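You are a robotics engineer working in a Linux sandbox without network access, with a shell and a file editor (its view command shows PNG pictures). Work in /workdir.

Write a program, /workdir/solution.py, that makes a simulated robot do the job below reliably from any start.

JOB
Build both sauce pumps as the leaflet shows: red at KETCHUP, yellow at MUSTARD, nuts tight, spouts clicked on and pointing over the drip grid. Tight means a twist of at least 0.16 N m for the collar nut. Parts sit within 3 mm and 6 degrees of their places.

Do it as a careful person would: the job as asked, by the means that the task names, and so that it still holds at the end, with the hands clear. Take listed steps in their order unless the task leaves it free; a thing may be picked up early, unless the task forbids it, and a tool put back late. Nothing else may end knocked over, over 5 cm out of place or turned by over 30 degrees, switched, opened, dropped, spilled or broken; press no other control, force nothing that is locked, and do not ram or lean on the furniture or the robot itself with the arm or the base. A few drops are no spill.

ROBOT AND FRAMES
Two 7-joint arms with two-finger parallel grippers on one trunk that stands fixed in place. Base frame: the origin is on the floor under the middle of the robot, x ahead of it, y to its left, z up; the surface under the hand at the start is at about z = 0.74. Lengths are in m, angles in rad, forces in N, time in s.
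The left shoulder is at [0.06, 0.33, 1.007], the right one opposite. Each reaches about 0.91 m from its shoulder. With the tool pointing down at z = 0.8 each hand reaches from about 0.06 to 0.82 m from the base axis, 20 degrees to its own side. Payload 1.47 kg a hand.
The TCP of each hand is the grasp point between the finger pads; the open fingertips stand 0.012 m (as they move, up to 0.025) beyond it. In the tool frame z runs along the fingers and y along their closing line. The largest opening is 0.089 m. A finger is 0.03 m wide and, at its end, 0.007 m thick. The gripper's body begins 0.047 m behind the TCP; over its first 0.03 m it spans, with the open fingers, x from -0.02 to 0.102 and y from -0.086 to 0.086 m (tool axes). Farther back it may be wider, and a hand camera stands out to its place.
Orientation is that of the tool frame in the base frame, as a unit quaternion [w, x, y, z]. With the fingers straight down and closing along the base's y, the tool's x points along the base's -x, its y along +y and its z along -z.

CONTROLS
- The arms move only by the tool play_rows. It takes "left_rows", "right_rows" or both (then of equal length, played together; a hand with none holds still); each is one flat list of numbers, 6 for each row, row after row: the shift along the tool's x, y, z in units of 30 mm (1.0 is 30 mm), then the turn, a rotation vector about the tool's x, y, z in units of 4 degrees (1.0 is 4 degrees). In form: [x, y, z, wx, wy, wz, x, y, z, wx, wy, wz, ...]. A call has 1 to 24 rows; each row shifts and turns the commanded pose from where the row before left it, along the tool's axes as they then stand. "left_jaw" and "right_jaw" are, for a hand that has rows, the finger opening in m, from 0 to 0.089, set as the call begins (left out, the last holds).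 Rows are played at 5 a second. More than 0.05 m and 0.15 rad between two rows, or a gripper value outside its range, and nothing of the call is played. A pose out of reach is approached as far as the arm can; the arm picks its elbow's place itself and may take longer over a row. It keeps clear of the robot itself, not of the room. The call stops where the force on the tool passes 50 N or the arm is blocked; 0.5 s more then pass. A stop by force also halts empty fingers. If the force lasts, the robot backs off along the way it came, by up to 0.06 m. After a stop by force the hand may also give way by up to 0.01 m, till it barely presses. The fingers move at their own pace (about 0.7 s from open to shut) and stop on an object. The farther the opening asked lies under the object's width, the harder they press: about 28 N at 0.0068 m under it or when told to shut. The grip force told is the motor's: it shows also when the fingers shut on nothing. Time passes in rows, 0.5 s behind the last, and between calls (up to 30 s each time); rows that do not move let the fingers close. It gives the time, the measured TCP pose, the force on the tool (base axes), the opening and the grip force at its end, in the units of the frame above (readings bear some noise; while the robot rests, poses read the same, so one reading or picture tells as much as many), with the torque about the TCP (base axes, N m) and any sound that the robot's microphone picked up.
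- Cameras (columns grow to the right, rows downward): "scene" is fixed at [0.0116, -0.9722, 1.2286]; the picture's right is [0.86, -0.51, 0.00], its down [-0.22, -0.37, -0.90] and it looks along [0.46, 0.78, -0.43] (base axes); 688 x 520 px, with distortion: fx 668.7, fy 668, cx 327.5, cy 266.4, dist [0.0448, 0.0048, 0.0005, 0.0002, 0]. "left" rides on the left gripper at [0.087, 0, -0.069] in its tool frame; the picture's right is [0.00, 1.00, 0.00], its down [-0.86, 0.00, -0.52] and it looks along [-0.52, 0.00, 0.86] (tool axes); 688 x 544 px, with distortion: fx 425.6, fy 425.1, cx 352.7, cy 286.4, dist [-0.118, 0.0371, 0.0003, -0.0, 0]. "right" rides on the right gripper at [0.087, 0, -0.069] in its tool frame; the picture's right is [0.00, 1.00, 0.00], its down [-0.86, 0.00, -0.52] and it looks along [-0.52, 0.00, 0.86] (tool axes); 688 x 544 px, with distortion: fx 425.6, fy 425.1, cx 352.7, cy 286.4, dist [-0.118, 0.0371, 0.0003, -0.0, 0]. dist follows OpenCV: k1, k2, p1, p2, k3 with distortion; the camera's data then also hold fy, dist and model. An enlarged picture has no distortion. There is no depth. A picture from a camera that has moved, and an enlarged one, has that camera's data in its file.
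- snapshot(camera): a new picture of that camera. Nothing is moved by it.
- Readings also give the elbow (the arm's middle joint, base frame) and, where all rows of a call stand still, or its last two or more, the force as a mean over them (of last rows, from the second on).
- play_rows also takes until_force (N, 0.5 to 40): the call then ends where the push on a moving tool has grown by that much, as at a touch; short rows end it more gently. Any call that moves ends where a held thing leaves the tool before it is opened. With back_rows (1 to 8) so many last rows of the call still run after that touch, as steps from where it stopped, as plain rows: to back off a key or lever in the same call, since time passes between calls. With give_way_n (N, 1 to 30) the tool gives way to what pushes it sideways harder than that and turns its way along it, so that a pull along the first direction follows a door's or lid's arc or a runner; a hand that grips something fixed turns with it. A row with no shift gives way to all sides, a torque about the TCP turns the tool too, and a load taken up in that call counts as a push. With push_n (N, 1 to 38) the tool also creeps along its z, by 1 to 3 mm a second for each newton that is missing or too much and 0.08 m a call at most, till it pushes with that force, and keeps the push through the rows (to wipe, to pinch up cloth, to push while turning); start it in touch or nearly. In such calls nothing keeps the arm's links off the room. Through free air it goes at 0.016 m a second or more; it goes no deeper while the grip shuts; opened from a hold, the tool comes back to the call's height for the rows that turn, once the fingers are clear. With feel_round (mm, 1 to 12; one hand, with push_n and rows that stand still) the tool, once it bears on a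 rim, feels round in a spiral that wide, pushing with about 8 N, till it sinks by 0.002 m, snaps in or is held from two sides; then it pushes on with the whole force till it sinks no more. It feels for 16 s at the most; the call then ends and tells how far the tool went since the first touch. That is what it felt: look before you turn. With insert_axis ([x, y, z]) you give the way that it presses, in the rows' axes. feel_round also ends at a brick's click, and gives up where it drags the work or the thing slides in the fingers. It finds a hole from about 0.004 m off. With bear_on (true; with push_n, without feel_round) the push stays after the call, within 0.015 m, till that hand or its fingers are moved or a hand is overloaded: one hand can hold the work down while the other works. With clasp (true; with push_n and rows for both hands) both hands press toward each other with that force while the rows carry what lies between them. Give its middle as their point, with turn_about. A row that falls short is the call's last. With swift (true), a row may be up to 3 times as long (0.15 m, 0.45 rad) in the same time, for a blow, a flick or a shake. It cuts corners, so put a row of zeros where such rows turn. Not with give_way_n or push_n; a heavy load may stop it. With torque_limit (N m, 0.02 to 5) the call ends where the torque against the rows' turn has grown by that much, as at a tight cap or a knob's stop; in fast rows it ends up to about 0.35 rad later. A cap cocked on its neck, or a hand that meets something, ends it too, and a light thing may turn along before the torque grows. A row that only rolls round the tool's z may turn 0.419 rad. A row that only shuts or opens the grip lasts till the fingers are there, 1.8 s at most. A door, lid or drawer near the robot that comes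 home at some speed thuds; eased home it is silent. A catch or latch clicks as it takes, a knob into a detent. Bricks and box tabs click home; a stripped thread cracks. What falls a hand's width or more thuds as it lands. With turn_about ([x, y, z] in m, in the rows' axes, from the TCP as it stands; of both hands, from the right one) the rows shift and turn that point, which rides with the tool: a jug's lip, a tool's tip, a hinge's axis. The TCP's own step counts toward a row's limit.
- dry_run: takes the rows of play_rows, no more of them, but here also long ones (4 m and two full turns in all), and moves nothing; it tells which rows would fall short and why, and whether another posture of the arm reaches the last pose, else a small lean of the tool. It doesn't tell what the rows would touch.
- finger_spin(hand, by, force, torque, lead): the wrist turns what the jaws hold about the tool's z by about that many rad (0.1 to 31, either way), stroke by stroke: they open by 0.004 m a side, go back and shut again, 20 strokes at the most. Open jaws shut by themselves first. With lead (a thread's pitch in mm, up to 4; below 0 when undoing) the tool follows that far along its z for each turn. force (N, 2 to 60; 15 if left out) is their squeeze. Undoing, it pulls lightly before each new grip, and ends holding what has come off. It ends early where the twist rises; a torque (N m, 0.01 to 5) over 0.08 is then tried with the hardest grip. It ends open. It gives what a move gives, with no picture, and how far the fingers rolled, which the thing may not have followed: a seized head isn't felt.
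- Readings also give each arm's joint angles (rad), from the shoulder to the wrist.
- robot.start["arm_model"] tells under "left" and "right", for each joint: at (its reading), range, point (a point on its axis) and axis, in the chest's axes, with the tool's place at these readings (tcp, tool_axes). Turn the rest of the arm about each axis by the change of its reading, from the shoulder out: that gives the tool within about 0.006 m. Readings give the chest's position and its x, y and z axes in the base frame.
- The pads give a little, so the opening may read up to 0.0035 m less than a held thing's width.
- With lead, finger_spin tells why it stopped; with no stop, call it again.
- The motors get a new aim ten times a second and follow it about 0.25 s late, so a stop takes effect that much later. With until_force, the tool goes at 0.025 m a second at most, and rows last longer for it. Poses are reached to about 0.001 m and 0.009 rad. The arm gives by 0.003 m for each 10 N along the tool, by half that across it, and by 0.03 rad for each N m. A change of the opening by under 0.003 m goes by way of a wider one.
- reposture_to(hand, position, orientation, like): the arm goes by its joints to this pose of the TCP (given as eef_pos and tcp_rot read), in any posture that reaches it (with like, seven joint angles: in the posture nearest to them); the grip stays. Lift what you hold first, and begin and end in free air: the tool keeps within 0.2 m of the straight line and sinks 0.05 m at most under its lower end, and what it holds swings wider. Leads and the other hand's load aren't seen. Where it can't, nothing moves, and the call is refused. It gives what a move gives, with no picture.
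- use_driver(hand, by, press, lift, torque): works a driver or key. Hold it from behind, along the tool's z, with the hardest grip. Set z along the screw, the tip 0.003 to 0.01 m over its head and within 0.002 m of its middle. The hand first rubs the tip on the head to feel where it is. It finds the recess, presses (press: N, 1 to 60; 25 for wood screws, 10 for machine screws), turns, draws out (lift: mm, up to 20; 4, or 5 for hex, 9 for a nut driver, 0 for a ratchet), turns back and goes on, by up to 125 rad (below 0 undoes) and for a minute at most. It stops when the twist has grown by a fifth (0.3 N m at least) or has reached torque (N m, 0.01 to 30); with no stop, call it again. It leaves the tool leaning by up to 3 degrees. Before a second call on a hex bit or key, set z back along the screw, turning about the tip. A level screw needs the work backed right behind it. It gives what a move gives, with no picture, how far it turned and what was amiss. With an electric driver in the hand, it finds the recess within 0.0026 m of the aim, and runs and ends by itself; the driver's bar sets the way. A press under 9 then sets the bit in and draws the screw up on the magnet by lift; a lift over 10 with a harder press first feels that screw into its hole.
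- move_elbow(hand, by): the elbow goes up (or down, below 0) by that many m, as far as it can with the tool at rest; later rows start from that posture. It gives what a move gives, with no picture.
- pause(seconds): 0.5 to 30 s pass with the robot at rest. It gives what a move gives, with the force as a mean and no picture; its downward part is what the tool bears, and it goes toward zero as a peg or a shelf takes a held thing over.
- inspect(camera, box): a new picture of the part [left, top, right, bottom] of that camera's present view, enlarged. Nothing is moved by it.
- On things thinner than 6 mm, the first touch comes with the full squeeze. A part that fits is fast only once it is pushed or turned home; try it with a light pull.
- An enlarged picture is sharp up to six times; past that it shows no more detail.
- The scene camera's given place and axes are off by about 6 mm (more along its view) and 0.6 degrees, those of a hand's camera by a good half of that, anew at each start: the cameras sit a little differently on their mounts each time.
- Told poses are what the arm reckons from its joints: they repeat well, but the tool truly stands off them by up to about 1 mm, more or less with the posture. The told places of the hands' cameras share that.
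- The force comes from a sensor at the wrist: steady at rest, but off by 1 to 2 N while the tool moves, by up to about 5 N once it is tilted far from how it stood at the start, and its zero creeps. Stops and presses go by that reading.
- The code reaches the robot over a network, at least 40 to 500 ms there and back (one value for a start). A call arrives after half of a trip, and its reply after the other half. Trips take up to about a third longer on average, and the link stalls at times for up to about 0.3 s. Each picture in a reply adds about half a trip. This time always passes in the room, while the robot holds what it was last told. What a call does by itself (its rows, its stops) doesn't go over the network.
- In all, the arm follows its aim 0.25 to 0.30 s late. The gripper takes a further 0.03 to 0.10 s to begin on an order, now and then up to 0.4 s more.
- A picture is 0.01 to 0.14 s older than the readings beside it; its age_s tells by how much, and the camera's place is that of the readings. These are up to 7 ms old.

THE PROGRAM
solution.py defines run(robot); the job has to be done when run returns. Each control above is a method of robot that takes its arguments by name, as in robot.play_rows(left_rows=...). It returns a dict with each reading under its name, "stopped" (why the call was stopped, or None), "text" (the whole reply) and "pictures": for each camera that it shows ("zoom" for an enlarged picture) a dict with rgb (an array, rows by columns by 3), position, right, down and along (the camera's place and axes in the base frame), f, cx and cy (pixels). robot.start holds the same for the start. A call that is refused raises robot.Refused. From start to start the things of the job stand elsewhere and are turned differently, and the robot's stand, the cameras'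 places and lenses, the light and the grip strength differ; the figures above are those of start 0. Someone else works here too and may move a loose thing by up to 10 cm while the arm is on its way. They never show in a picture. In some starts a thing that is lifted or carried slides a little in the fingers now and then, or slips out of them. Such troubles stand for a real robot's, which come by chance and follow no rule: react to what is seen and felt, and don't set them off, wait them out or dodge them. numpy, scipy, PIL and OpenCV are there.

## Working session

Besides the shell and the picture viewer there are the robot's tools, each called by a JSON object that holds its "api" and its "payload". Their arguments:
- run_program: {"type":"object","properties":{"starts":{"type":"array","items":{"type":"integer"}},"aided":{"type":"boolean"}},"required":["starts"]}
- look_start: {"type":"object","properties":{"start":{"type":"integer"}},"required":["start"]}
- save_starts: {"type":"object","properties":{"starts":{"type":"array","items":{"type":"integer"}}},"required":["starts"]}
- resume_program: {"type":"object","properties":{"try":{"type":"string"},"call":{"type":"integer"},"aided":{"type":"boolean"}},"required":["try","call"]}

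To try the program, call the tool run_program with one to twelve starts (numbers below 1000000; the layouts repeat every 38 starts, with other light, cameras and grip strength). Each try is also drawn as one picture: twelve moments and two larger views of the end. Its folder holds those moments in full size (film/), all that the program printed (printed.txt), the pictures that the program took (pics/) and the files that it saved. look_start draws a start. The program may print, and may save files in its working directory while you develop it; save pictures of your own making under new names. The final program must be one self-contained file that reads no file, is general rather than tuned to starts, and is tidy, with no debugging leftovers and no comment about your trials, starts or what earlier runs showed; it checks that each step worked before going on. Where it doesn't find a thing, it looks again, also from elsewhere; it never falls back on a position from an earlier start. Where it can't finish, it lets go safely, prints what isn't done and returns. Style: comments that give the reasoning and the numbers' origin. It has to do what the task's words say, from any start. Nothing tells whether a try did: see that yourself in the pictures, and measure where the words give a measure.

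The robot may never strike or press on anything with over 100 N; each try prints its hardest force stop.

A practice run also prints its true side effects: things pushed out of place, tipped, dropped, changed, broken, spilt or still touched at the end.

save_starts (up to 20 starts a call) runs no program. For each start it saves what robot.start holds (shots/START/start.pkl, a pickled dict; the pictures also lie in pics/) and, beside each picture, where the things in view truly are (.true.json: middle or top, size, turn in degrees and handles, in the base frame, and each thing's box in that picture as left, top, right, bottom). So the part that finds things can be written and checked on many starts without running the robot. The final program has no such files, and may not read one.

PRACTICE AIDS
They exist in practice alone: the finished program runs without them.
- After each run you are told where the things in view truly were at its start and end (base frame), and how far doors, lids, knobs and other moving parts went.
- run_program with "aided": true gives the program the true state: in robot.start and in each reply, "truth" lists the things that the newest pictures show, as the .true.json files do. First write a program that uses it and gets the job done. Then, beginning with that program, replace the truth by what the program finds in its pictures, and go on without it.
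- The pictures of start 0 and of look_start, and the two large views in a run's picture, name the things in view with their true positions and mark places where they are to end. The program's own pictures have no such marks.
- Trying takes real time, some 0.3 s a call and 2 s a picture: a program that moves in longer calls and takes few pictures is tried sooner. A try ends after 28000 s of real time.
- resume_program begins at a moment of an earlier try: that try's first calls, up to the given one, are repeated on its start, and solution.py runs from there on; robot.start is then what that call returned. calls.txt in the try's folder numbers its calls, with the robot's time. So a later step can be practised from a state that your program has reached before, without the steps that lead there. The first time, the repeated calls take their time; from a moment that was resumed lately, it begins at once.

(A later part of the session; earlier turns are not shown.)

```bash
cd /workdir; sed -n 1,290p src/i_job.py
```

```text
# ---------------------------------------------------------------- the job

# The leaflet's steps in their order.  on: what the part is centred on.  Then the height of its
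# foot over the table where it can first touch, where the fingers let go, and where it rests.
# Ball and spring are let go at the cylinder's mouth, which is narrower than a finger.
Step = namedtuple('Step', 'on entry release rest')
STEPS = {
    'grid': Step('stand', 66, 8, 8),
    'jar': Step('stand', 66, 8, 8),
    'lid': Step('jar', 108, 101, 101),
    'cylinder': Step('lid', 123, 31, 31),
    'ball': Step('cylinder', 143, 143.5, 35),
    'spring': Step('cylinder', 143, 110.5, 36.5),
    'plunger': Step('cylinder', 143, 92, 92),
    'nut': Step('plunger', 192, 143.5, 135),
    'ring': Step('plunger', 192, 148.5, 148.5),
    'spout': Step('plunger', 192, 180, 180),
}
NUT_HOME = TABLE + 0.1295  # the nut's foot once it is screwed down
NUT_PITCH = 0.002
PATIENCE = 7               # setbacks at one step before it is given up; an impasse counts as three
TIGHT = 0.18               # N m; the task's 0.16 and the wrist sensor's noise


class Pump:
    def __init__(self, colour, x):
        self.colour, self.x = colour, x  # its well's place along the stand
        self.parts = {}
        self.clicked = False             # whether its spout has been pressed home


class Job(Worker):
    def __init__(self, robot):
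        super().__init__(robot)
        self.pumps, self.last_seen = [], None

    def read_labels(self):
        """KETCHUP is printed on red and MUSTARD on yellow, on the wall in front of each well."""
        stand, views, votes = self.stand.pose, self.first_views, 0
        for look_again in (False, True):
            if look_again:
                front = stand @ [0, -0.2, 0.35]
                views = self.overlook(min(self.hands, key=lambda h: apart(h.shoulder, front)), front)
            for side in (-1, 1):
                label = stand @ (lattice(side * WELL_X + spread(36, 4), [-31], [37, 46, 55]) * MM)
                for view in self.bench.views_of(views, label.mean(0) - 0.004 * stand.R[:, 1]):
                    rgb = view.colours(label)
                    votes += side * (is_colour('red', rgb).sum() - is_colour('yellow', rgb).sum())
            log('labels', votes)  #DBG
            if abs(votes) > 30:
                self.pumps = [Pump('red', np.sign(votes) * WELL_X), Pump('yellow', -np.sign(votes) * WELL_X)]
                return
        raise Setback('the labels on the stand could not be read')

    def seat(self, kind, pump, height):
        """A part's pose at that height over its seat: on what it goes into, as last measured."""
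        stand, base = self.stand.pose, pump.parts.get(STEPS[kind].on)
        point = stand @ (np.array([0, RECESS_Y, 0] if kind == 'grid' else [pump.x, WELL_Y, 0]) * MM)
        R = stand.R @ turn(-np.pi / 2 * UP) if kind == 'spout' else stand.R
        return Pose(base.pose @ (base.shape.height * UP) if base else point, R).at_height(TABLE + height * MM)

    def goal(self, kind, pump):
        step = STEPS[kind]
        return Place(self.seat(kind, pump, step.release), (step.entry - step.release + 14) * MM)

    def loose(self, kind, colour=None):
        return [t for t in self.bench.all(kind) if not t.pump and not t.fallen and t.colour in (None, colour or t.colour)]

    # Taking and setting down.

    def take(self, hand, thing, tool, before, width, opening):
        """Go from the pose before onto the part, shut the fingers, and check that they hold it."""
        self.go(hand, before, opening)
        if hand.lower(tool) and np.linalg.norm(hand.pose.p - tool.p) > 0.0025:
            self.bench.blocked.append(tool)
            trouble = 'met something at'
        else:
            hand.set_jaw(0.0)
            if abs(hand.width - width) < 0.003:
                hand.thing, hand.hold, hand.held_width = thing, hand.pose.inverse() @ thing.pose, hand.width
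                # The fingers centre the part along their closing line; along the pads it stays put.
                hand.hold.p[1] = (tool.inverse() @ thing.pose).p[1]
                hand.likeness, hand.jolted = None, False
                return self.bench.things.remove(thing)
            hand.set_jaw(opening)
            trouble = 'did not close on'
        hand.move(before)
        if thing.fallen or any(apart(thing.middle, miss) < 0.005 for miss in self.misses):
            self.forget(thing)
        self.misses.append(thing.middle)
        raise Setback(f'the fingers {trouble} the {thing}')

    def grip(self, thing, route):
        hand, grip, spin = route.hand, GRIPS[thing.kind], spun(route.first_spin)
        if not self.measure(hand, thing, (thing.pose @ spin @ route.grasp).R):
            self.forget(thing)
            raise Setback(f'the {thing} is not where it was seen')
        tool = thing.pose @ spin @ route.grasp
        above = tool.shifted((thing.shape.height - grip.tips[0] * MM + 0.01) * UP)
        self.take(hand, thing, tool, above, grip.width * MM, route.opening)
        hand.hold = hand.hold @ spin

    def pick(self, thing, route):
        self.grip(thing, route)
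        self.memorise(route.hand)
        route.hand.move(route.hand.target.shifted(0.035 * UP))  # clear of the trays' rims and holders

    def let_go(self, hand, opening):
        thing, hand.thing = hand.thing, None
        thing.pose = hand.pose @ hand.hold
        self.bench.things.append(thing)
        hand.set_jaw(opening)
        hand.move(hand.target.shifted((thing.shape.height - GRIPS[thing.kind].tips[0] * MM + 0.012) * UP))

    def stand_up(self, thing, rescue):
        """Take a fallen part, turn it in the air, let it go at a free spot, and see how it stands."""
        hand, tool = rescue.hand, thing.pose @ rescue.grasp
        self.take(hand, thing, tool, tool @ BACK_OFF, rescue.width, rescue.opening)
        hand.move(hand.target.shifted(0.035 * UP))
        tool = rescue.release @ hand.hold.inverse()
        self.go(hand, tool.shifted(0.015 * UP))
        hand.lower(tool.shifted(-0.004 * UP), 2.5, 0.02)
        log('  release', hand.pose @ hand.hold, versus(thing, hand.pose @ hand.hold))  #DBG
        hand.thing, self.last_seen = None, rescue.release.p
        hand.set_jaw(rescue.opening)
        hand.move(hand.target @ BACK_OFF)
        hand.move(hand.target.shifted((2 * thing.shape.reach) * UP))
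        if self.examine(thing.kind, [rescue.release @ thing.shape.middle]):
            self.last_seen = None

    def forget(self, thing):
        self.bench.things.remove(thing)
        self.last_seen = thing.pose.p

    def set_down(self, hand, pose, opening):
        """Stand the held part at a free place."""
        thing = hand.thing
        self.go(hand, pose.shifted(0.035 * UP) @ hand.hold.inverse())
        self.gauge(hand)
        goal = pose @ hand.hold.inverse()
        hand.move(goal.shifted(0.02 * UP))
        hand.lower(goal.shifted(-0.0015 * UP), 3.0)
        self.let_go(hand, opening)
        thing.pose = pose

    def foresee(self, kind):
        """A planner for the table as it will be once that step is done."""
        kinds = list(STEPS)[:list(STEPS).index(kind) + 1]
        built = [Thing(k, self.seat(k, pump, STEPS[k].rest)) for k in kinds for pump in self.pumps]
        return Planner(Bench([t for t in self.bench.things if t.kind not in kinds] + built), self.hands)

    def hemmed_in(self, steps):
        """A part to move now, because the growing pumps will make it, or one behind it, hard to reach."""
        for kind in steps:
            later = self.foresee(kind)
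            for thing in self.loose(kind):
                then = later.route(thing, Place(thing.pose), None)
                if not then or then.cost > 2.5:
                    now = self.planner.route(thing, Place(thing.pose), None)
                    if now and (not then or now.cost < then.cost - 1):
                        return thing
                    if not then and (other := self.planner.blocker(thing)):
                        return other

    def relay(self, thing, pump):
        """Move a part to where a hand can take it in a way that suits its seat."""
        pump = next((p for p in self.pumps if p.colour == thing.colour), pump)
        later = self.goal(thing.kind, pump), self.foresee(thing.kind)
        plan = self.planner.relay(thing, *later) or self.close_planner.relay(thing, *later)
        if not plan:
            self.forget(thing)
            raise Impasse(f'no hand can move the {thing}')
        _, spot, route = plan
        log(f'RELAY {thing}', thing.pose, '->', spot.pose, route.hand.side, route.grasp, round(plan[0], 2))  #DBG
        self.pick(thing, route)
        self.set_down(route.hand, spot.pose @ spun(route.last_spin), route.opening)

    # Building.

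    def sight_seat(self, kind, pump, route):
        """Measure what the part goes into, with the hand turned as it will be for that, or else anyhow."""
        seat = self.seat(kind, pump, STEPS[kind].entry) @ spun(route.last_spin)
        focus = seat.at_height(TABLE + 0.015).p if kind == 'grid' else seat.p
        return any(self.measure(route.hand, pump.parts.get(STEPS[kind].on, self.stand), R, focus)
                   for R in ((seat @ route.grasp).R, aim(route.hand.bearing(focus) + 0.5, 0.3)))

    def insert(self, pump, route, sighted):
        """Lower the held part onto its seat.  If it won't go in, measure both again."""
        hand, kind = route.hand, route.hand.thing.kind
        for attempt in range(3 if hand.likeness else 1):  # a part that can't be gauged is better gripped anew
            if (attempt or not sighted) and not self.sight_seat(kind, pump, route):
                self.last_seen = self.stand.pose.p
                raise Setback(f'the {STEPS[kind].on} is not where it was seen')
            goal = self.goal(kind, pump)
            above = goal.pose.shifted(goal.rise * UP) @ spun(route.last_spin)
            self.go(hand, above @ hand.hold.inverse())
            if self.gauge(hand):
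                hand.move(above @ hand.hold.inverse())
            log('  above', hand.pose @ hand.hold, versus(hand.thing, hand.pose @ hand.hold))  #DBG
            home, hand.clicked = (above @ hand.hold.inverse()).shifted(-goal.rise * UP), False
            if self.press_home(hand, hand.aimed(home)):
                if kind == 'spout':
                    self.click_on(hand, pump)
                return self.centre(hand, pump)
            hand.jolted = True
            hand.move(hand.target.at_height(home.p[2] + goal.rise))
        raise Setback(f'the {hand.thing} does not go in')

    def press_home(self, hand, home):
        """Down to the pose.  A part that catches is lifted clear and tried where its seat is
        then likeliest; sliding would only drag the loose parts below along."""
        kind, goal = hand.thing.kind, home
        beyond = {'ball': 0.0, 'spring': 0.0, 'nut': 0.008, 'spout': 0.006}.get(kind, 0.0015)
        guard = 6.0 if kind in ('grid', 'jar', 'lid') else 3.0  # more would tip a tall part in the fingers
        play = 0.0014 if kind == 'cylinder' else 0.0009          # from how far off a part finds its way in
        # Only grid and lid can catch near home; with the others, a few millimetres are a slide in the fingers.
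        slack = 0.002 if kind in ('grid', 'lid') else 0.005
        sense = 1 if STEPS[kind].on == 'plunger' else -1        # a hole goes toward what it bears on, a peg away
        offsets = lattice(spread(0.0036, 0.0003), spread(0.0036, 0.0003), [0])
        odds, finds = np.exp(-(apart(offsets, 0) / 0.002) ** 2), np.exp(-(apart(offsets[:, None], offsets) / play) ** 4)
        hand.follow([], still=4)
        for attempt in range(12):
            idle = hand.force, hand.moment
            hand.lower(goal.shifted(-beyond * UP), guard, 0.016 if attempt else 0.032)
            left = hand.pose.p[2] - home.p[2]
            if left < slack or (hand.clicked and kind == 'spout'):
                log(f'  depth left {left * 1e3:.1f} after {attempt}', ((hand.pose.p - home.p) * 1e3)[:2].round(1))  #DBG
                return True
            if kind == 'cylinder' and 0.07 < left < 0.089:
                # It catches on a step inside the lid; 89.3 mm from home only its narrow nose is in there.
                log(f'  stir {left * 1e3:.1f}', ((hand.pose.p - home.p) * 1e3)[:2].round(1))  #DBG
                hand.stir(goal.shifted(0.0893 * UP))
                continue
            hand.follow([hand.target.shifted(-0.0015 * UP)], still=4)
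            # The wrist tells to about 8 mm where the part bears, and so on which side the seat lies.
            side = sense * np.cross(UP, hand.torque_about((hand.pose @ hand.hold).p, *idle)) / max((hand.force - idle[0])[2], 3.0)
            log(f'  caught {left * 1e3:.1f}', ((hand.pose.p - home.p) * 1e3)[:2].round(1), (hand.force - idle[0]).round(1), (side * 1e3)[:2].round())  #DBG
            ways = offsets - (hand.pose.p - home.p) * [1, 1, 0]
            odds *= (1.1 - finds[apart(ways, 0).argmin()]) * np.exp(unit(ways) @ side / max(0.012, np.linalg.norm(side) / 1.5))
            goal = home.shifted(offsets[(finds @ odds).argmax()])
            clear = hand.target.p[2] + 0.007
            hand.follow([hand.target.at_height(clear), goal.at_height(clear)], still=4)
        return False

    def click_on(self, hand, pump):
        """Press the held spout till it snaps, which takes about 3 N.  If no snap is heard, it
        counts as on once it has borne 10 N: lifted for a test, it would take the pump along."""
        for force in (6.0, 10.0):
            if not hand.clicked and not pump.clicked:
                hand.lower(hand.target.shifted(-0.01 * UP), force, 0.01)
        pump.clicked = True

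    def aim_spout(self, thing, pump):
        """Grip a spout that already sits on its rod, press it home and turn it over the grid."""
        goal = self.goal('spout', pump)
        thing.pose = Pose(goal.pose.p, turn(thing.pose.yaw * UP))
        ends = thing, Place(thing.pose), goal, GRIPS['spout'].lean
        route = self.planner.route(*ends) or self.close_planner.route(*ends)
        if not route:
            raise Impasse('no hand has room to turn the spout')
        hand = route.hand
        self.grip(thing, route)
        try:
            hand.clicked = False
            self.click_on(hand, pump)
            start, end, rod = hand.target, goal.pose @ hand.hold.inverse(), (hand.pose @ hand.hold).p
            angle = hand.roll(start) - hand.roll(end)  # the way round that the wrist allows
            angle += wrap(end.yaw - start.yaw - angle)
            log('  AIM', start, np.degrees(angle))  #DBG
            hand.follow([start.turned(a * UP, rod) for a in np.linspace(0, angle, 2 + int(abs(angle) / 0.05))], still=3, until_force=10.0)
        finally:
            self.let_go(hand, route.opening)
        self.accept(hand, thing, pump)

    def centre(self, hand, pump):
        """Jar, lid and cylinder each have 1.5 mm of play; keep that from adding up."""
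        off = (self.seat('jar', pump, 0).p - (hand.pose @ hand.hold).p) * [1, 1, 0]
        if hand.thing.kind not in ('grid', 'ball', 'spring') and np.linalg.norm(off) > 0.001:
            hand.lower(hand.target.shifted(off), 3.0, 0.005)

    def look_into(self, hand, pump):
        """What lies in a pump's cylinder, from above.  The bore's floor is under half as bright as
        its wall.  The ball covers its middle and the spring its rim, each about as bright as the wall."""
        mouth = self.seat('ball', pump, STEPS['ball'].entry)
        R = aim(hand.bearing(mouth.p), CAMERA_TILT)
        self.go(hand, Pose(mouth.p + 0.17 * UP - R @ CAMERA, R))
        view = hand.look(mouth.p + lattice([-0.02, 0.02], [-0.02, 0.02], [0]))
        depth, around = self.seat('ball', pump, STEPS['ball'].rest + 8).p, level(np.arange(90) * np.pi / 45)
```

```bash
cd /workdir; sed -n 291,560p src/i_job.py
```

```text
        middle, rim, wall = (np.median(view.colours(depth + np.kron(np.linspace(*radii, 12)[:, None], around) * MM).mean(1))
                             for radii in ((2.5, 5.5), (9.8, 10.8), (15.5, 17.5)))
        log(f'  bore c{view.number} middle {middle / wall:.2f} rim {rim / wall:.2f}'); note(kind='bore', pose=mouth, what='bore')  #DBG
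        return [kind for kind, grey in (('ball', middle), ('spring', rim)) if grey > 0.67 * wall]

    def is_seated(self, hand, thing, pump):
        """Whether a picture, from here or from another side, shows the part where it belongs."""
        seat = thing.pose = self.seat(thing.kind, pump, STEPS[thing.kind].rest)
        if thing.kind in ('ball', 'spring'):
            return thing.kind in self.look_into(hand, pump)
        for R in (hand.pose.R, aim(hand.bearing(seat.p) - np.copysign(1.0, -hand.roll(hand.pose)), 0.2)):
            thing.pose = seat
            seen = self.measure(hand, thing, R)
            log('  seat', seen, ((thing.pose.p - seat.p) * 1e3).round(1), 'well', ((thing.pose.p - self.seat('jar', pump, 0).p) * 1e3)[:2].round(1), round(np.degrees(wrap(thing.pose.yaw - seat.yaw)), 1))  #DBG
            if seen and apart(thing.pose.p, seat.p) < 0.005:
                return True
        return False

    def accept(self, hand, thing, pump):
        """Count the part as built if it is on its seat and turned right to 4 of the task's 6 degrees."""
        if not self.is_seated(hand, thing, pump):
            self.forget(thing)
            raise Setback(f'the {thing} is not on its seat')
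        if abs(wrap(thing.pose.yaw - self.goal(thing.kind, pump).pose.yaw)) > np.radians(4):
            raise Setback(f'the {thing} is askew')
        thing.pump, pump.parts[thing.kind] = pump, thing

    def choose(self, kind, pump):
        """The loose part that is the handiest for this pump, and its route if there is a direct one."""
        others = [p for p in self.pumps if p is not pump and kind not in p.parts and kind != 'grid']
        options = []
        for thing in self.loose(kind, pump.colour):
            route = self.planner.route(thing, Place(thing.pose), self.goal(kind, pump), GRIPS[kind].lean)
            cost = route.cost if route else 5.0
            for other in others if not thing.colour else ():  # mind what that leaves for the other pump
                rival = self.planner.route(thing, Place(thing.pose), self.goal(kind, other), GRIPS[kind].lean)
                cost -= rival.cost if rival else 5.0
            options.append((cost, thing, route))
        if not options:
            self.last_seen = self.stand.pose.p
            raise Impasse(f'no {kind} stands ready')
        return min(options, key=lambda option: option[0])[1:]

    def fit_part(self, kind, pump):
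        for thing in self.bench.all(kind) if kind == 'spout' else ():  # never lift one that may be clicked on
            off = np.linalg.norm(thing.pose.p - self.goal(kind, pump).pose.p)
            if thing.colour == pump.colour and off < (0.03 if pump.clicked else 0.008):
                return self.aim_spout(thing, pump)
        for thing in [t for t in self.bench.all(*RIGHTING) if t.fallen and not t.pump]:
            if rescue := self.planner.rescue(thing):
                return self.stand_up(thing, rescue)
            if other := self.planner.blocker(thing):
                return self.relay(other, pump)
            if rescue := self.close_planner.rescue(thing):
                return self.stand_up(thing, rescue)
        if kind in ('jar', 'cylinder', 'plunger') and not any(kind in p.parts for p in self.pumps):  # these add height
            while thing := self.hemmed_in(list(STEPS)[list(STEPS).index(kind) + 1:]):
                self.relay(thing, pump)
        thing, route = self.choose(kind, pump)
        if not route:
            reachable = self.planner.route(thing, Place(thing.pose), None)
            return self.relay(thing if reachable else self.planner.blocker(thing) or thing, pump)
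        log(f'ROUTE {thing}', thing.pose, route.hand.side, route.grasp, f'cost {route.cost:.2f} opening {route.opening}')  #DBG
        hand, sighted = route.hand, self.sight_seat(kind, pump, route)
        try:
            self.pick(thing, route)
            self.insert(pump, route, sighted)
        except Slip:  # over its seat it may have dropped home, but a spout would not be clicked on
            if kind == 'spout' or apart((hand.pose @ hand.hold).p, self.goal(kind, pump).pose.p) > 0.03:
                raise
        self.let_go(hand, route.opening)
        self.accept(hand, thing, pump)

    # The collar nut.  The cylinder is not keyed to the lid and turns along unless it is pressed
    # down, and the nut slides in a grip from 20 N on.  So the fingertips turn it from on top.

    def strokes(self, nut):
        """A hand, and the longest clockwise run of poses in which its fingertips stand on the nut."""
        top = nut.pose @ (nut.shape.height * UP)
        for tilt in (0.0, 0.1, 0.2, 0.3, 0.45):
            for hand in sorted(self.hands, key=lambda h: apart(h.shoulder, top)):
                room, runs = self.planner.room(hand, 0.029, nut, nut.pose), [[]]
                for heading in hand.bearing(top) + np.arange(1.7, -1.7, -0.14):
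                    R = aim(heading, tilt)
                    pose = Pose(top - R @ [-0.015 * (tilt > 0), 0, fingertip(0.029)], R)
                    if hand.reaches(pose.shifted(0.01 * UP)) and room(pose) > 0.005:
                        runs[-1].append(pose)
                    else:
                        runs.append([])
                if max(map(len, runs)) > 10:
                    return hand, max(runs, key=len)
        raise Setback('no hand has room to turn the nut')

    def twist(self, hand, start, push, angles, legs=1):
        """One stroke under a push, through these angles so many times over.
        Gives the nut's height at its end, and the twists felt after the legs."""
        idle = hand.force, hand.moment
        if not hand.lower(start.shifted(-0.02 * UP), 3.0):
            raise Setback('the fingertips did not find the nut')
        touch, felt = hand.target, []
        for force in [*range(12, push, 12), push, push]:
            # A push bends the arm outward; give way by its 1.3 N/mm so as not to shove the stand.
            sideways_force = (hand.force - idle[0]) * [1, 1, 0]
            hand.follow([hand.target.shifted(np.clip(sideways_force / 1300, -0.004, 0.004))], still=2, push_n=force)
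        tips = np.array([-0.015 * (start.R[2, 0] > 0.05), 0, fingertip(hand.width)])
        while len(felt) < legs and not hand.stopped:
            hand.follow([hand.target.turned(-a * UP, hand.target @ tips) for a in angles], still=0, push_n=push)
            felt.append(hand.torque_about(hand.pose @ tips, *idle)[2])
        foot = (hand.pose @ tips)[2] - SHAPES['nut'].height
        log(f'  stroke foot {foot:.4f} twist', *np.round(felt, 2), push, 'STOPPED' * bool(hand.stopped))  #DBG
        if hand.stopped:  # the arm has backed off by itself, so the last reading tells nothing
            felt, end = felt[:-1], hand.pose
        else:  # the push has taken the command about 0.7 mm deeper for each newton; unbend the same way
            hand.target, end = hand.target.shifted(-0.0007 * push * UP), touch.turned(-legs * angles[-1] * UP, touch @ tips)
        hand.follow(between(hand.target, end, 0.01), still=0)
        hand.move(end.shifted(0.01 * UP))
        return foot, felt

    def tighten(self, pump):
        """Run the nut down its three turns lightly, then press and turn until it has taken the
        twist three times.  A leaning or far-stretched arm can't keep the hardest push."""
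        nut = pump.parts['nut']
        hand, poses = self.strokes(nut)
        start, foot, angles = poses[0], nut.pose.p[2], 0.14 * np.arange(1, len(poses))
        log('NUT', hand.side, start, angles[-1])  #DBG
        self.go(hand, start.shifted(0.055 * UP), 0.029)  # over the plunger's rod
        hand.move(start.shifted(0.012 * UP))
        turned, pressed, push = 0.0, 0, 33 if tilt_of(start) > 0.05 else 36
        for _ in range(24):
            hover = start.shifted((foot - nut.pose.p[2] + 0.008) * UP)
            for _ in range(2):  # coming off the nut may be told as losing it, which stops the move
                back = (hover.yaw - hand.target.yaw + 0.5) % (2 * np.pi) - 0.5
                hand.follow([hover.turned(-a * UP, nut.pose.p) for a in np.linspace(back, 0, int(abs(back) / 0.13) + 2)])
                if not hand.stopped:
                    break
            if foot > NUT_HOME + NUT_PITCH * (turned > 5 * np.pi):
                foot, _ = self.twist(hand, hover, 12, angles)
                turned += angles[-1]
                continue
            foot, felt = self.twist(hand, hover, push, 0.04 * np.arange(1, 9), 3 - pressed)
            push = push if len(felt) == 3 - pressed else max(push - 3, 30)
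            pressed += sum(twist > TIGHT for twist in felt)
            if pressed == 3:
                break
        hand.move(hand.target.shifted(0.055 * UP))
        nut.pose = nut.pose.at_height(foot)
        if pressed < 3:
            raise Setback('the nut does not come tight')
        nut.pose = nut.pose.at_height(NUT_HOME)
        pump.parts['tight nut'] = nut
        self.follow_stand(hand)
        self.measure(hand, nut, hand.pose.R)
        log('  off the well', ((nut.pose.p - self.seat('jar', pump, 0).p) * 1e3).round(1))  #DBG

    def follow_stand(self, hand):
        before, recess = self.stand.pose, self.seat('grid', self.pumps[0], 15).p
        if self.measure(hand, self.stand, aim(hand.bearing(recess), 0.4), recess):
            now, self.stand.pose = self.stand.pose, before
            self.shift_stand(now)

    # Going on after a setback.

    def empty_hands(self):
        for hand in self.hands:
            if hand.has_lost_hold():
                hand.thing, self.last_seen = None, hand.pose.p
                hand.move(hand.target.shifted(0.03 * UP))
            if hand.thing:
                opening = GRIPS[hand.thing.kind].openings[-1] * MM
                hand.thing.pose = hand.pose @ hand.hold
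                for spot in self.planner.spots(hand.thing, hand.pose.p):
                    spin = self.planner.best_spin(hand, hand.thing, spot, hand.hold.inverse(), opening)[1]
                    if spin is not None:
                        self.set_down(hand, spot.pose @ spun(spin), opening)
                        break

    def recover(self):
        self.empty_hands()
        if self.last_seen is not None:
            near, self.last_seen = self.last_seen, None
            self.search(near)

    def achieve(self, name, pump):
        """Repeat a step until the pump has that part.  A round may only clear the way."""
        log(f'STEP {name} {pump.colour} c{CALLS[0]} cpu {time.process_time():.0f} wall {time.time() - T0:.0f}'); checkpoint(self)  #DBG
        setbacks = 0
        for _ in range(15):
            if time.time() - T0 > 3200 and setbacks: break  #DBG
            if name in pump.parts or setbacks >= PATIENCE:
                break
            try:
                self.recover()
                if name in STEPS:
                    self.fit_part(name, pump)
                else:
                    self.tighten(pump)
            except Setback as setback:
                log('SETBACK', setback)  #DBG
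                print(f'{name} of the {pump.colour} pump: {setback}')
                setbacks += 3 if isinstance(setback, Impasse) else 1
        if name not in pump.parts:
            raise Setback(f'gave up on the {name} of the {pump.colour} pump')

    def steps(self):
        """The leaflet's steps as (name, pump).  The pumps share the grid."""
        for kind in STEPS:
            for pump in self.pumps[:1] if kind == 'grid' else self.pumps:
                yield from [(kind, pump)] + [('tight nut', pump)] * (kind == 'nut')

    def build(self):
        if not self.pumps:
            self.take_stock()
            if self.bench.missing():
                self.search()
            if not self.bench.all('stand'):
                raise Setback('the stand was not found')
            self.read_labels()
        for name, pump in self.steps():
            self.achieve(name, pump)


def checkpoint(job):  #DBG
    plain = lambda t: dict(kind=t.kind, p=t.pose.p, R=t.pose.R, colour=t.colour, pump=t.pump and t.pump.colour, solids=[(s.pose.p, s.pose.R, s.half, s.is_round) for s in t.shape.solids] if t.kind in ('tray', 'leaflet') else None)  #DBG
    pickle.dump(dict(calls=CALLS[0], things=[plain(t) for t in job.bench.things], pumps=[(p.colour, p.x, list(p.parts)) for p in job.pumps], mounts=[h.mount for h in job.hands], parked=[h.side for h in job.parked]), open(f'state{CALLS[0]}.pkl', 'wb'))  #DBG
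def restore(job, S):  #DBG
    CALLS[0] = S['calls']; job.pumps = [Pump(c, x) for c, x, _ in S['pumps']]; job.parked = [h for h in job.hands if h.side in S['parked']]  #DBG
    for h, m in zip(job.hands, S['mounts']): h.mount = m  #DBG
    for d in S['things']:  #DBG
        t = Thing(d['kind'], Pose(d['p'], d['R']), d['colour'], d['solids'] and Shape([Solid(Pose(p, R), h, r) for p, R, h, r in d['solids']], [])); job.bench.things.append(t)  #DBG
        if t.kind == 'tray': t.shape = tray(int(np.sign(t.shape.solids[8].pose.p[0])))  #DBG
        for p, (_, _, names) in zip(job.pumps, S['pumps']):  #DBG
            if d['pump'] == p.colour: t.pump = p; p.parts.update({n: t for n in names if n.split()[-1] == t.kind})  #DBG
RESUME = None  #DBG
def run(robot):
    if RESUME:  #DBG
        robot.start = pickle.load(open(RESUME.rsplit('/', 1)[0] + '/start.pkl', 'rb'))  #DBG
    pickle.dump(dict(robot.start), open('start.pkl', 'wb'))  #DBG
    job = Job(robot)
    if RESUME:  #DBG
        restore(job, pickle.load(open(RESUME, 'rb'))); r = job.hands[0].call('pause', seconds=0.5); job.hands[1].read(r)  #DBG
    try:
        job.build()
        print('Both pumps are built.')
    except Setback as setback:
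        undone = [f'{name} ({pump.colour} pump)' for name, pump in job.steps() if name not in pump.parts]
        print(f'Stopped: {setback}.  Not done: {", ".join(undone) or "everything"}.')
    except Exception: log(traceback.format_exc()); return  #DBG
    try:
        job.empty_hands()
        for hand in job.hands:
            job.park(hand)
    except Setback as setback:
        print(f'The hands are not put away: {setback}.')
    log('END', [list(p.parts) for p in job.pumps], f'cpu {time.process_time():.0f}')  #DBG
```

```bash
cd /workdir; cat src/c_vision.py src/d_plan.py
```

```text
# ---------------------------------------------------------------- pictures

CAMERA = np.array([0.087, 0.0, -0.069])  # the hand camera's place in the tool frame
CAMERA_TILT = 0.545                      # the tool's tilt at which that camera looks straight down


def fingertip(width):
    """How far the fingertips stand beyond the TCP: they swing on 55 mm links, from 12 mm
    when open to 25 mm when shut."""
    return np.sqrt(0.055 ** 2 - (width / 2 - 0.0089) ** 2) - 0.0296


def finger_solids(width):
    """Both fingers in the tool frame; each thickens in steps from its 7 mm tip."""
    tip, half = fingertip(width) / MM, width / 2 / MM
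    steps = ((0, 7, -12, 0), (0, 14, -42, -10), (0, 24, -60, -38), (5, 42, -75, -52))
    return [block((-15, 15), (side * (half + inner), side * (half + outer)), (tip + back, tip + front))
            for side in (-1, 1) for inner, outer, back, front in steps]


def finger_cloud(width):
    """Points on both fingers; along their ends they lie closer than a tray's rim is thick."""
    ends = lattice(spread(0.015, 0.003), np.outer([-1, 1], width / 2 + np.array([0, 0.007])).ravel(), [fingertip(width)])
    return np.concatenate([ends] + [solid.cloud() for solid in finger_solids(width)])


class View:
    """A picture with its camera.  mount corrects the camera's told pose, in its own axes."""

    def __init__(self, picture, mount):
        self.rgb = picture['rgb']
        # The table and the steel are grey, so their tint is the camera's colour cast.
        coarse = self.rgb[::8, ::8].reshape(-1, 3).astype(np.float32)
        grey = coarse[is_colour('pale', coarse) & (coarse.max(1) < 250)]
        self.balance = np.median(grey.mean(1, keepdims=True) / grey, axis=0) if len(grey) > 200 else 1.0
        self.told = Pose(picture['position'], np.c_[picture['right'], picture['down'], picture['along']])
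        self.focal = np.array([picture['f'], picture.get('fy', picture['f'])])
        self.centre = np.array([picture['cx'], picture['cy']])
        self.distortion = picture.get('dist', np.zeros(5))
        self.clear = np.full(self.rgb.shape[:2], 255, np.uint8)
        self.earlier = None  # a view from the same place, taken at the start
        self.remount(mount)

    def remount(self, mount):
        self.camera = self.told @ Pose(mount[:3], turn(mount[3:]))
        self.eye = self.camera.p

    def coarsened(self, size, point):
        """The same view with pixels of at least that size at a point."""
        view, scale = copy(self), self.pixel(point) / max(size, self.pixel(point))
        view.rgb, view.clear = (cv2.resize(a, None, fx=scale, fy=scale, interpolation=cv2.INTER_AREA) for a in (self.rgb, self.clear))
        view.focal, view.centre = self.focal * scale, (self.centre + 0.5) * scale - 0.5
        return view

    def cover(self, solids, pose, margin=0.002):
        """Leave out the pixels behind these solids."""
        for solid in solids:
            pixels = self.project(pose @ solid.corners(margin)).round().astype(np.int32)
            cv2.fillConvexPoly(self.clear, cv2.convexHull(pixels), 0)

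    def project(self, points):
        local = (points - self.eye) @ self.camera.R
        depth = np.maximum(local[..., 2], 0.002)
        x, y = local[..., 0] / depth, local[..., 1] / depth
        r2 = np.minimum(x * x + y * y, 2.0)  # the lens model folds back far outside the picture
        k1, k2, p1, p2, _ = self.distortion
        gain = 1 + k1 * r2 + k2 * r2 * r2
        return np.stack([x * gain + 2 * p1 * x * y + p2 * (r2 + 2 * x * x),
                         y * gain + p1 * (r2 + 2 * y * y) + 2 * p2 * x * y], -1) * self.focal + self.centre

    def rays(self, pixels):
        lens = np.array([[self.focal[0], 0, self.centre[0]], [0, self.focal[1], self.centre[1]], [0, 0, 1]])
        xy = cv2.undistortPoints(np.array(pixels, float)[:, None], lens, np.array(self.distortion, float))[:, 0]
        return unit(np.c_[xy, np.ones(len(xy))]) @ self.camera.R.T

    def sample(self, pixels):
        """Colours at a 2-d array of pixels, and whether they are in clear view."""
        if pixels.size == 0:
            return np.zeros(pixels.shape[:2] + (3,)), np.zeros(pixels.shape[:2], bool)
        pixels = pixels.astype(np.float32)
        return (cv2.remap(self.rgb, pixels, None, cv2.INTER_LINEAR).astype(np.float32),
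                cv2.remap(self.clear, pixels, None, cv2.INTER_LINEAR) > 250)

    def colours(self, points):
        rgb, clear = self.sample(self.project(points)[None])
        return rgb[clear] * self.balance

    def pixel(self, point):
        """A pixel's size at that point."""
        return np.linalg.norm(point - self.eye) / self.focal[0]

    def across(self, edges):
        """Pixels of the edges' points, and the unit vectors across the edges there."""
        pixels = self.project(edges[:, :3])
        along = unit(self.project(edges[:, :3] + 1e-4 * edges[:, 3:]) - pixels)
        return pixels, np.c_[-along[:, 1], along[:, 0]]


def is_colour(name, rgb):
    """Classes wide enough for the cameras' colour casts and exposures."""
    if rgb.size == 0:
        return np.zeros(rgb.shape[:-1], bool)
    hsv = cv2.cvtColor(rgb.reshape(1, -1, 3).astype(np.float32), cv2.COLOR_RGB2HSV)
    hue, strength, value = np.moveaxis(hsv.reshape(rgb.shape), -1, 0)
    red = ((hue < 12) | (hue > 340)) & (strength > 0.42)
    yellow = (hue > 35) & (hue < 65) & (strength > 0.45)
    teal = (hue > 145) & (hue < 205) & (strength > 0.18)
    return {'red': red, 'yellow': yellow, 'sauce': red | yellow, 'teal': teal,
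            'blue': (hue > 205) & (hue < 245) & (strength > 0.4),
            'dark': (value < 125) & ((strength < 0.3) | (value < 45)),
            'pale': (value > 100) & (strength < 0.25) & ~teal,
            'steel': (value > 45) & (strength < 0.3),  # a face that stands steep mirrors the tray, but paler
            'light': value > 60,
            'mirror': (value > 60) & (strength < 0.45) & ~teal}[name]


def edge_field(rgb, clear):
    """Edge directions as doubled angles (two channels).  Every clear edge counts about 1,
    however strong; the grain, under 5 grey levels a pixel, counts little."""
    rgb = cv2.GaussianBlur(rgb, (0, 0), 0.7)
    down, right = cv2.Sobel(rgb, -1, 0, 1, scale=0.125), cv2.Sobel(rgb, -1, 1, 0, scale=0.125)
    dd, rr, dr = (cv2.transform(a * b, np.ones((1, 3))) for a, b in ((down, down), (right, right), (down, right)))
    weight = cv2.erode(clear.astype(np.uint8), np.ones((5, 5), np.uint8)) / (dd + rr + 25)
    return np.stack([(dd - rr) * weight, 2 * dr * weight], -1)


def doubled(down, right):
    return np.stack([down * down - right * right, 2 * down * right], -1)


def mottled(strength, pixel):
    """High where edges crowd within a ball's breadth and, unlike at a spring, not round about."""
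    return cv2.GaussianBlur(strength, (0, 0), 0.0035 / pixel) - 1.5 * cv2.GaussianBlur(strength, (0, 0), 0.012 / pixel)


def scan(views, shape, poses, shifts, step):
    """Of all these poses, each with all these shifts, the one whose outline fits best."""
    scores = np.zeros((len(poses), len(shifts)))
    for view in views:
        view = view.coarsened(0.7 * step, poses[0].p)  # edges as broad as the step
        field = edge_field(view.rgb.astype(np.float32), view.clear > 250)
        for score, pose in zip(scores, poses):
            edges = shape.outline(pose, view.eye)
            edges = edges[::len(edges) // 200 + 1]
            normal = view.across(edges)[1]
            pixels = view.project(shifts[:, None] + edges[:, :3])
            seen = cv2.remap(field, pixels.astype(np.float32), None, cv2.INTER_LINEAR)
            score += (seen * doubled(normal[:, 1], normal[:, 0])).sum(2).mean(1)
    i, j = np.unravel_index(scores.argmax(), scores.shape)
    return poses[i].shifted(shifts[j])


def find_edges(view, edges, span):
    """Search span pixels to both sides of each edge point for the picture's own edge.
    Gives its pixels, the normals, where one was found, and where the view is clear."""
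    pixels, normal = view.across(edges)
    steps = np.arange(-span - 2.5, span + 2.6, 0.5)
    along = np.c_[normal[:, 1], -normal[:, 0]]
    strips = [view.sample((pixels + side * along)[:, None] + steps[:, None] * normal[:, None]) for side in (-1, 0, 1)]
    clear = np.all([s[1] for s in strips], axis=(0, 2))
    slope = 2 * np.linalg.norm(gaussian_filter1d(np.mean([s[0] for s in strips], 0), 1.4, axis=1, order=1), axis=2)
    inner, at = slope[:, 1:-1], steps[1:-1]
    peak = (inner > slope[:, :-2]) & (inner >= slope[:, 2:]) & (np.abs(at) <= span) & (inner > 3.0)
    best = 1 + (peak * np.sqrt(inner) * np.exp(-(at / span) ** 2)).argmax(1)
    a, b, c = (slope[np.arange(len(slope)), best + k] for k in (-1, 0, 1))
    offset = np.clip(steps[best] + 0.25 * (a - c) / np.minimum(a - 2 * b + c, -1e-6), -span, span)
    return pixels + offset[:, None] * normal, normal, clear & peak.any(1), clear


def fit(views, shape, pose, leeway, pivot=None):
    """Refine a pose until its outline lies on the pictures' edges.  leeway says how far it
    may well be off: three shifts and three turns, in the frame pivot.  Gives the pose and,
    for each view, the share of the outline that was found within a pixel or 0.3 mm."""
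    pivot = pivot or Pose(pose.p)
    local, x, firmness = pivot.inverse() @ pose, np.zeros(6), 1 / (np.array(leeway) + 1e-7) ** 2
    for span in (4, 3, 2, 2, 2):
        normal_matrix, pull, shares = np.diag(firmness), -firmness * x, []
        for view in views:
            edges = shape.outline(pose, view.eye)
            found, normal, hit, clear = find_edges(view, edges, span)
            points = edges[:, :3]
            pixels = view.project(points)
            miss = ((found - pixels) * normal).sum(1)
            motions = list(pivot.R.T) + [np.cross(axis, points - pivot.p) for axis in pivot.R.T]
            J = np.stack([((view.project(points + 1e-5 * m) - pixels) * normal).sum(1) for m in motions], 1) / 1e-5
            weight = hit / (1 + (miss / (0.3 * span)) ** 2)
            normal_matrix, pull = normal_matrix + J.T @ (J * weight[:, None]), pull + J.T @ (weight * miss)
            close = np.abs(miss) < max(1, 0.0003 / view.pixel(points.mean(0)))
            shares.append((hit & close).sum() / max(clear.sum(), 0.5 * len(clear)))
        x = x + np.linalg.solve(normal_matrix, pull)
        pose = pivot @ Pose(x[:3], turn(x[3:])) @ local
    return pose, np.array(shares)


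def fit_held(view, shape, pose, pads):
    """Fit a held part, and give the share as fit does.  It can shift and pitch on the pads,
    but hardly move otherwise."""
    moved = pose
    for half, step in ((0.01, 0.001), (0.0012, 0.0003)):
        poses = [moved.turned(pitch * pads.R[:, 1], pads.p) for pitch in spread(half * 20, step * 20)]
        moved = scan([view], shape, poses, lattice(spread(half, step), [0], spread(half, step)) @ pads.R.T, step)
    return fit_either(view, shape, pose, moved, [0.005, 0.0005, 0.005, 0.01, 0.05, 0.01], pads)


def fit_either(view, shape, likelier, other, leeway, pivot):
    first, second = (fit([view], shape, start, leeway, pivot) for start in (likelier, other))
    pose, (share,) = second if second[1] > first[1] + 0.1 else first
    return pose, share


class Likeness:
    """The edges of a held part just where one picture showed them.  pose fits the shape to
    that picture; known is where the part was, and the frame in which they are kept."""

    def __init__(self, view, shape, pose, known):
        edges = shape.outline(pose, view.eye)
        found, _, hit, _ = find_edges(view, edges, 3)
        points = view.eye + view.rays(found) * np.linalg.norm(edges[:, :3] - view.eye, axis=1, keepdims=True)
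        self.rows = np.c_[known.inverse() @ points, edges[:, 3:] @ known.R][hit]

    def outline(self, pose, eye):
        return np.c_[pose @ self.rows[:, :3], self.rows[:, 3:] @ pose.R.T]

    def locate(self, view, before, pads, jolted):
        """Where a later picture shows the part, and how well.  Left alone, it only slides down.
        One picture tells depth poorly, and rims behind the part may pass for its own, so any
        other move is believed only on a very good fit, or after a jolt."""
        slid = scan([view], self, [before], np.outer(spread(0.01, 0.0003), UP), 0.0003)
        pose, share = fit_either(view, self, before, slid, [0.0001, 0.0005, 0.005, 0.01, 0.002, 0.01], Pose(pads.p, aim(pads.yaw)))
        pose = pose if jolted else pose.at_height(min(pose.p[2], before.p[2]))
        other, rival = fit_held(view, self, before, pads)
        self.shares = share, rival  #DBG
        return (other, rival) if rival > max(share + 0.15, 0.6 if jolted else 0.85) else (pose, share)


class Plan:
    """Many pictures laid onto level planes and merged: only what lies in a plane comes out
    sharp there.  Rows run along x and columns along y, from the corner low to high.  A plan
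    of the news leaves out the edges that the earlier pictures show too."""

    def __init__(self, views, low, high, step, news=False):
        self.views, self.low, self.step, self.news = views, np.array(low[:2]), step, news
        self.size = [cv2.getOptimalDFTSize(int(n)) for n in (np.array(high[:2]) - self.low) / step]
        self.spectra = {}

    def point(self, cell, z=TABLE):
        return np.r_[self.low + np.array(cell) * self.step, z]

    def cell(self, points):
        return ((points[..., :2] - self.low) / self.step).round().astype(int)

    @staticmethod
    def laid_out(view, points):
        """A view's edge field on a lattice four times as fine as these points, and its weight:
        the steeper the view, the more.  Interpolating the projection is as exact, and faster."""
        steep = np.exp(-(apart(points, view.eye) / 0.22) ** 2)
        fine = cv2.resize(np.dstack([view.project(points), steep]).astype(np.float32), None, fx=4, fy=4)
        rgb, clear = view.sample(fine[..., :2])
        return edge_field(rgb, clear).view(np.complex64)[..., 0], fine[..., 2] * clear

    def merged(self, z, directed=True):
        """The views' mean edge field in a plane, or its mean strength."""
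        total, weights = np.zeros(self.size, np.complex64), np.full(self.size, 0.02, np.float32)
        for view in self.views:
            first = np.maximum(self.cell(view.eye - 0.33), 0)
            count = (np.minimum(self.cell(view.eye + 0.33), self.size) - first) // 4
            if count.min() < 2:
                continue
            xs, ys = (self.low[k] + (first[k] + 1.5 + 4 * np.arange(count[k])) * self.step for k in (0, 1))
            points = lattice(xs, ys, [z]).reshape(*count, 3)
            field, weight = self.laid_out(view, points)
            if self.news and view.earlier:
                known = (field * self.laid_out(view.earlier, points)[0].conj()).real / (np.abs(field) ** 2 + 1e-4)
                field *= np.clip(1 - 1.5 * known, 0, 1)
            window = np.s_[first[0]:first[0] + 4 * count[0], first[1]:first[1] + 4 * count[1]]
            total[window] += (field if directed else np.abs(field)) * weight
            weights[window] += weight
        return total / weights

    def spectrum(self, layer):
        """The Fourier transform of the merged edges in one of the planes, 4 mm apart."""
        if layer not in self.spectra:
            self.spectra[layer] = fft2(self.merged(TABLE + 0.002 + 0.004 * layer))
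        return self.spectra[layer]

    def score(self, shape, pose, lifts=(0.0,)):
        """For each lift and every cell, how well the shape's outline from above fits there."""
        edges = shape.outline(pose, pose.p + 0.45 * UP)
        edges = edges[np.abs(edges[:, 5]) < 0.7]
        cells = (edges[:, :2] / self.step).round().astype(int)
        normals = doubled(edges[:, 4], -edges[:, 3]) @ [1, 1j]
        layers, totals = ((edges[:, 2] + lifts[0] - TABLE - 0.002) / 0.004).round(), [0] * len(lifts)
        for layer in np.unique(layers):
            template = np.zeros(self.size, np.complex64)
            np.add.at(template, tuple(cells[layers == layer].T), normals[layers == layer])
            template = fft2(template).conj()
            for i, lift in enumerate(lifts):
                totals[i] = totals[i] + self.spectrum(layer + round((lift - lifts[0]) / 0.004)) * template
        scores = ifft2(np.array(totals)).real / len(edges)
        for score, lift in zip(scores, lifts) if isinstance(shape, MirrorBall) else ():  # it also shows as a mottled spot
            score += mottled(self.merged(pose.p[2] + lift + shape.radius, directed=False).real.copy(), self.step)
        return scores

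    def peaks(self, score, count):
        """The cells of the highest local maxima."""
        cells = np.argwhere((score >= cv2.dilate(score, np.ones((15, 15), np.uint8))) & (score > 0.05))
        return cells[np.argsort(-score[tuple(cells.T)])[:count]]


def sight_jars(views):
    """Where single pictures show a jar of each colour best; good to about 8 mm."""
    shape, best = SHAPES['jar'], {}
    for view in views:
        plan = Plan([view], view.eye - 0.25, view.eye + 0.25, 0.0024)
        score, = plan.score(shape, Pose([0, 0, TABLE + 0.002]))
        for cell in plan.peaks(score, 3):
            pose = Pose(plan.point(cell, TABLE + 0.002))
            colour, merit = colour_of([view], shape, pose, 0.4), score[tuple(cell)] - apart(pose.p, view.eye)
            if colour and merit > best.get(colour, (0.1,))[0]:
                best[colour] = merit, pose
    log('jars', best)  #DBG
    return [pose for _, pose in best.values()]


def calibrate(near, far, jar):
    """The camera's true seat on the hand, from views of one jar.  The near views differ by
    a roll of the wrist alone; in the far ones the arm's own error of up to 1 mm is allowed for.
    Gives the mount and the share of the jar's outline that it explains in the near views."""
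    shape, sightings = SHAPES['jar'], []
    for view in near + far:
        shifts = lattice(spread(0.014, 0.002), spread(0.014, 0.002), spread(0.012, 0.004))
        pose = scan([view], shape, [jar], shifts, 0.002)
        pose = scan([view], shape, [pose], lattice(*[spread(0.002, 0.0005)] * 2, spread(0.004, 0.001)), 0.0005)
        pose, share = fit([view], shape, pose, [0.01, 0.01, 0.005, 0, 0, 0])
        edges = shape.outline(pose, view.eye)
        found, normal, hit, _ = find_edges(view, edges, 1.5)
        if share[0] > 0.5:
            sightings.append((view, edges[hit, :3] - pose.p + jar.p, found[hit], normal[hit]))
    if sum(s[0] in near for s in sightings) < len(near):
        return np.zeros(6), 0.0
    slack = np.repeat([0.00015 if s[0] in near else 0.0006 for s in sightings], 3)

    def misses(x):
        mount, foot, shifts = x[:6] * MM, np.r_[x[6:8], 0] * MM, x[8:] * MM
        out = []
        for (view, points, found, normal), shift in zip(sightings, shifts.reshape(-1, 3)):
            view.remount(mount)
            out.append(((view.project(points + foot + shift) - found) * normal).sum(1))
        return np.concatenate(out + [mount / 0.006, shifts / slack])  # 6 mm and 6 mrad, as told

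    best = least_squares(misses, np.zeros(8 + len(slack)))
    count = sum(len(s[1]) for s in sightings if s[0] in near)
    return best.x[:6] * MM, np.mean(np.abs(best.fun[:count]) < 1) * (np.abs(best.x[8:8 + 3 * len(near)]).max() < 1)
```

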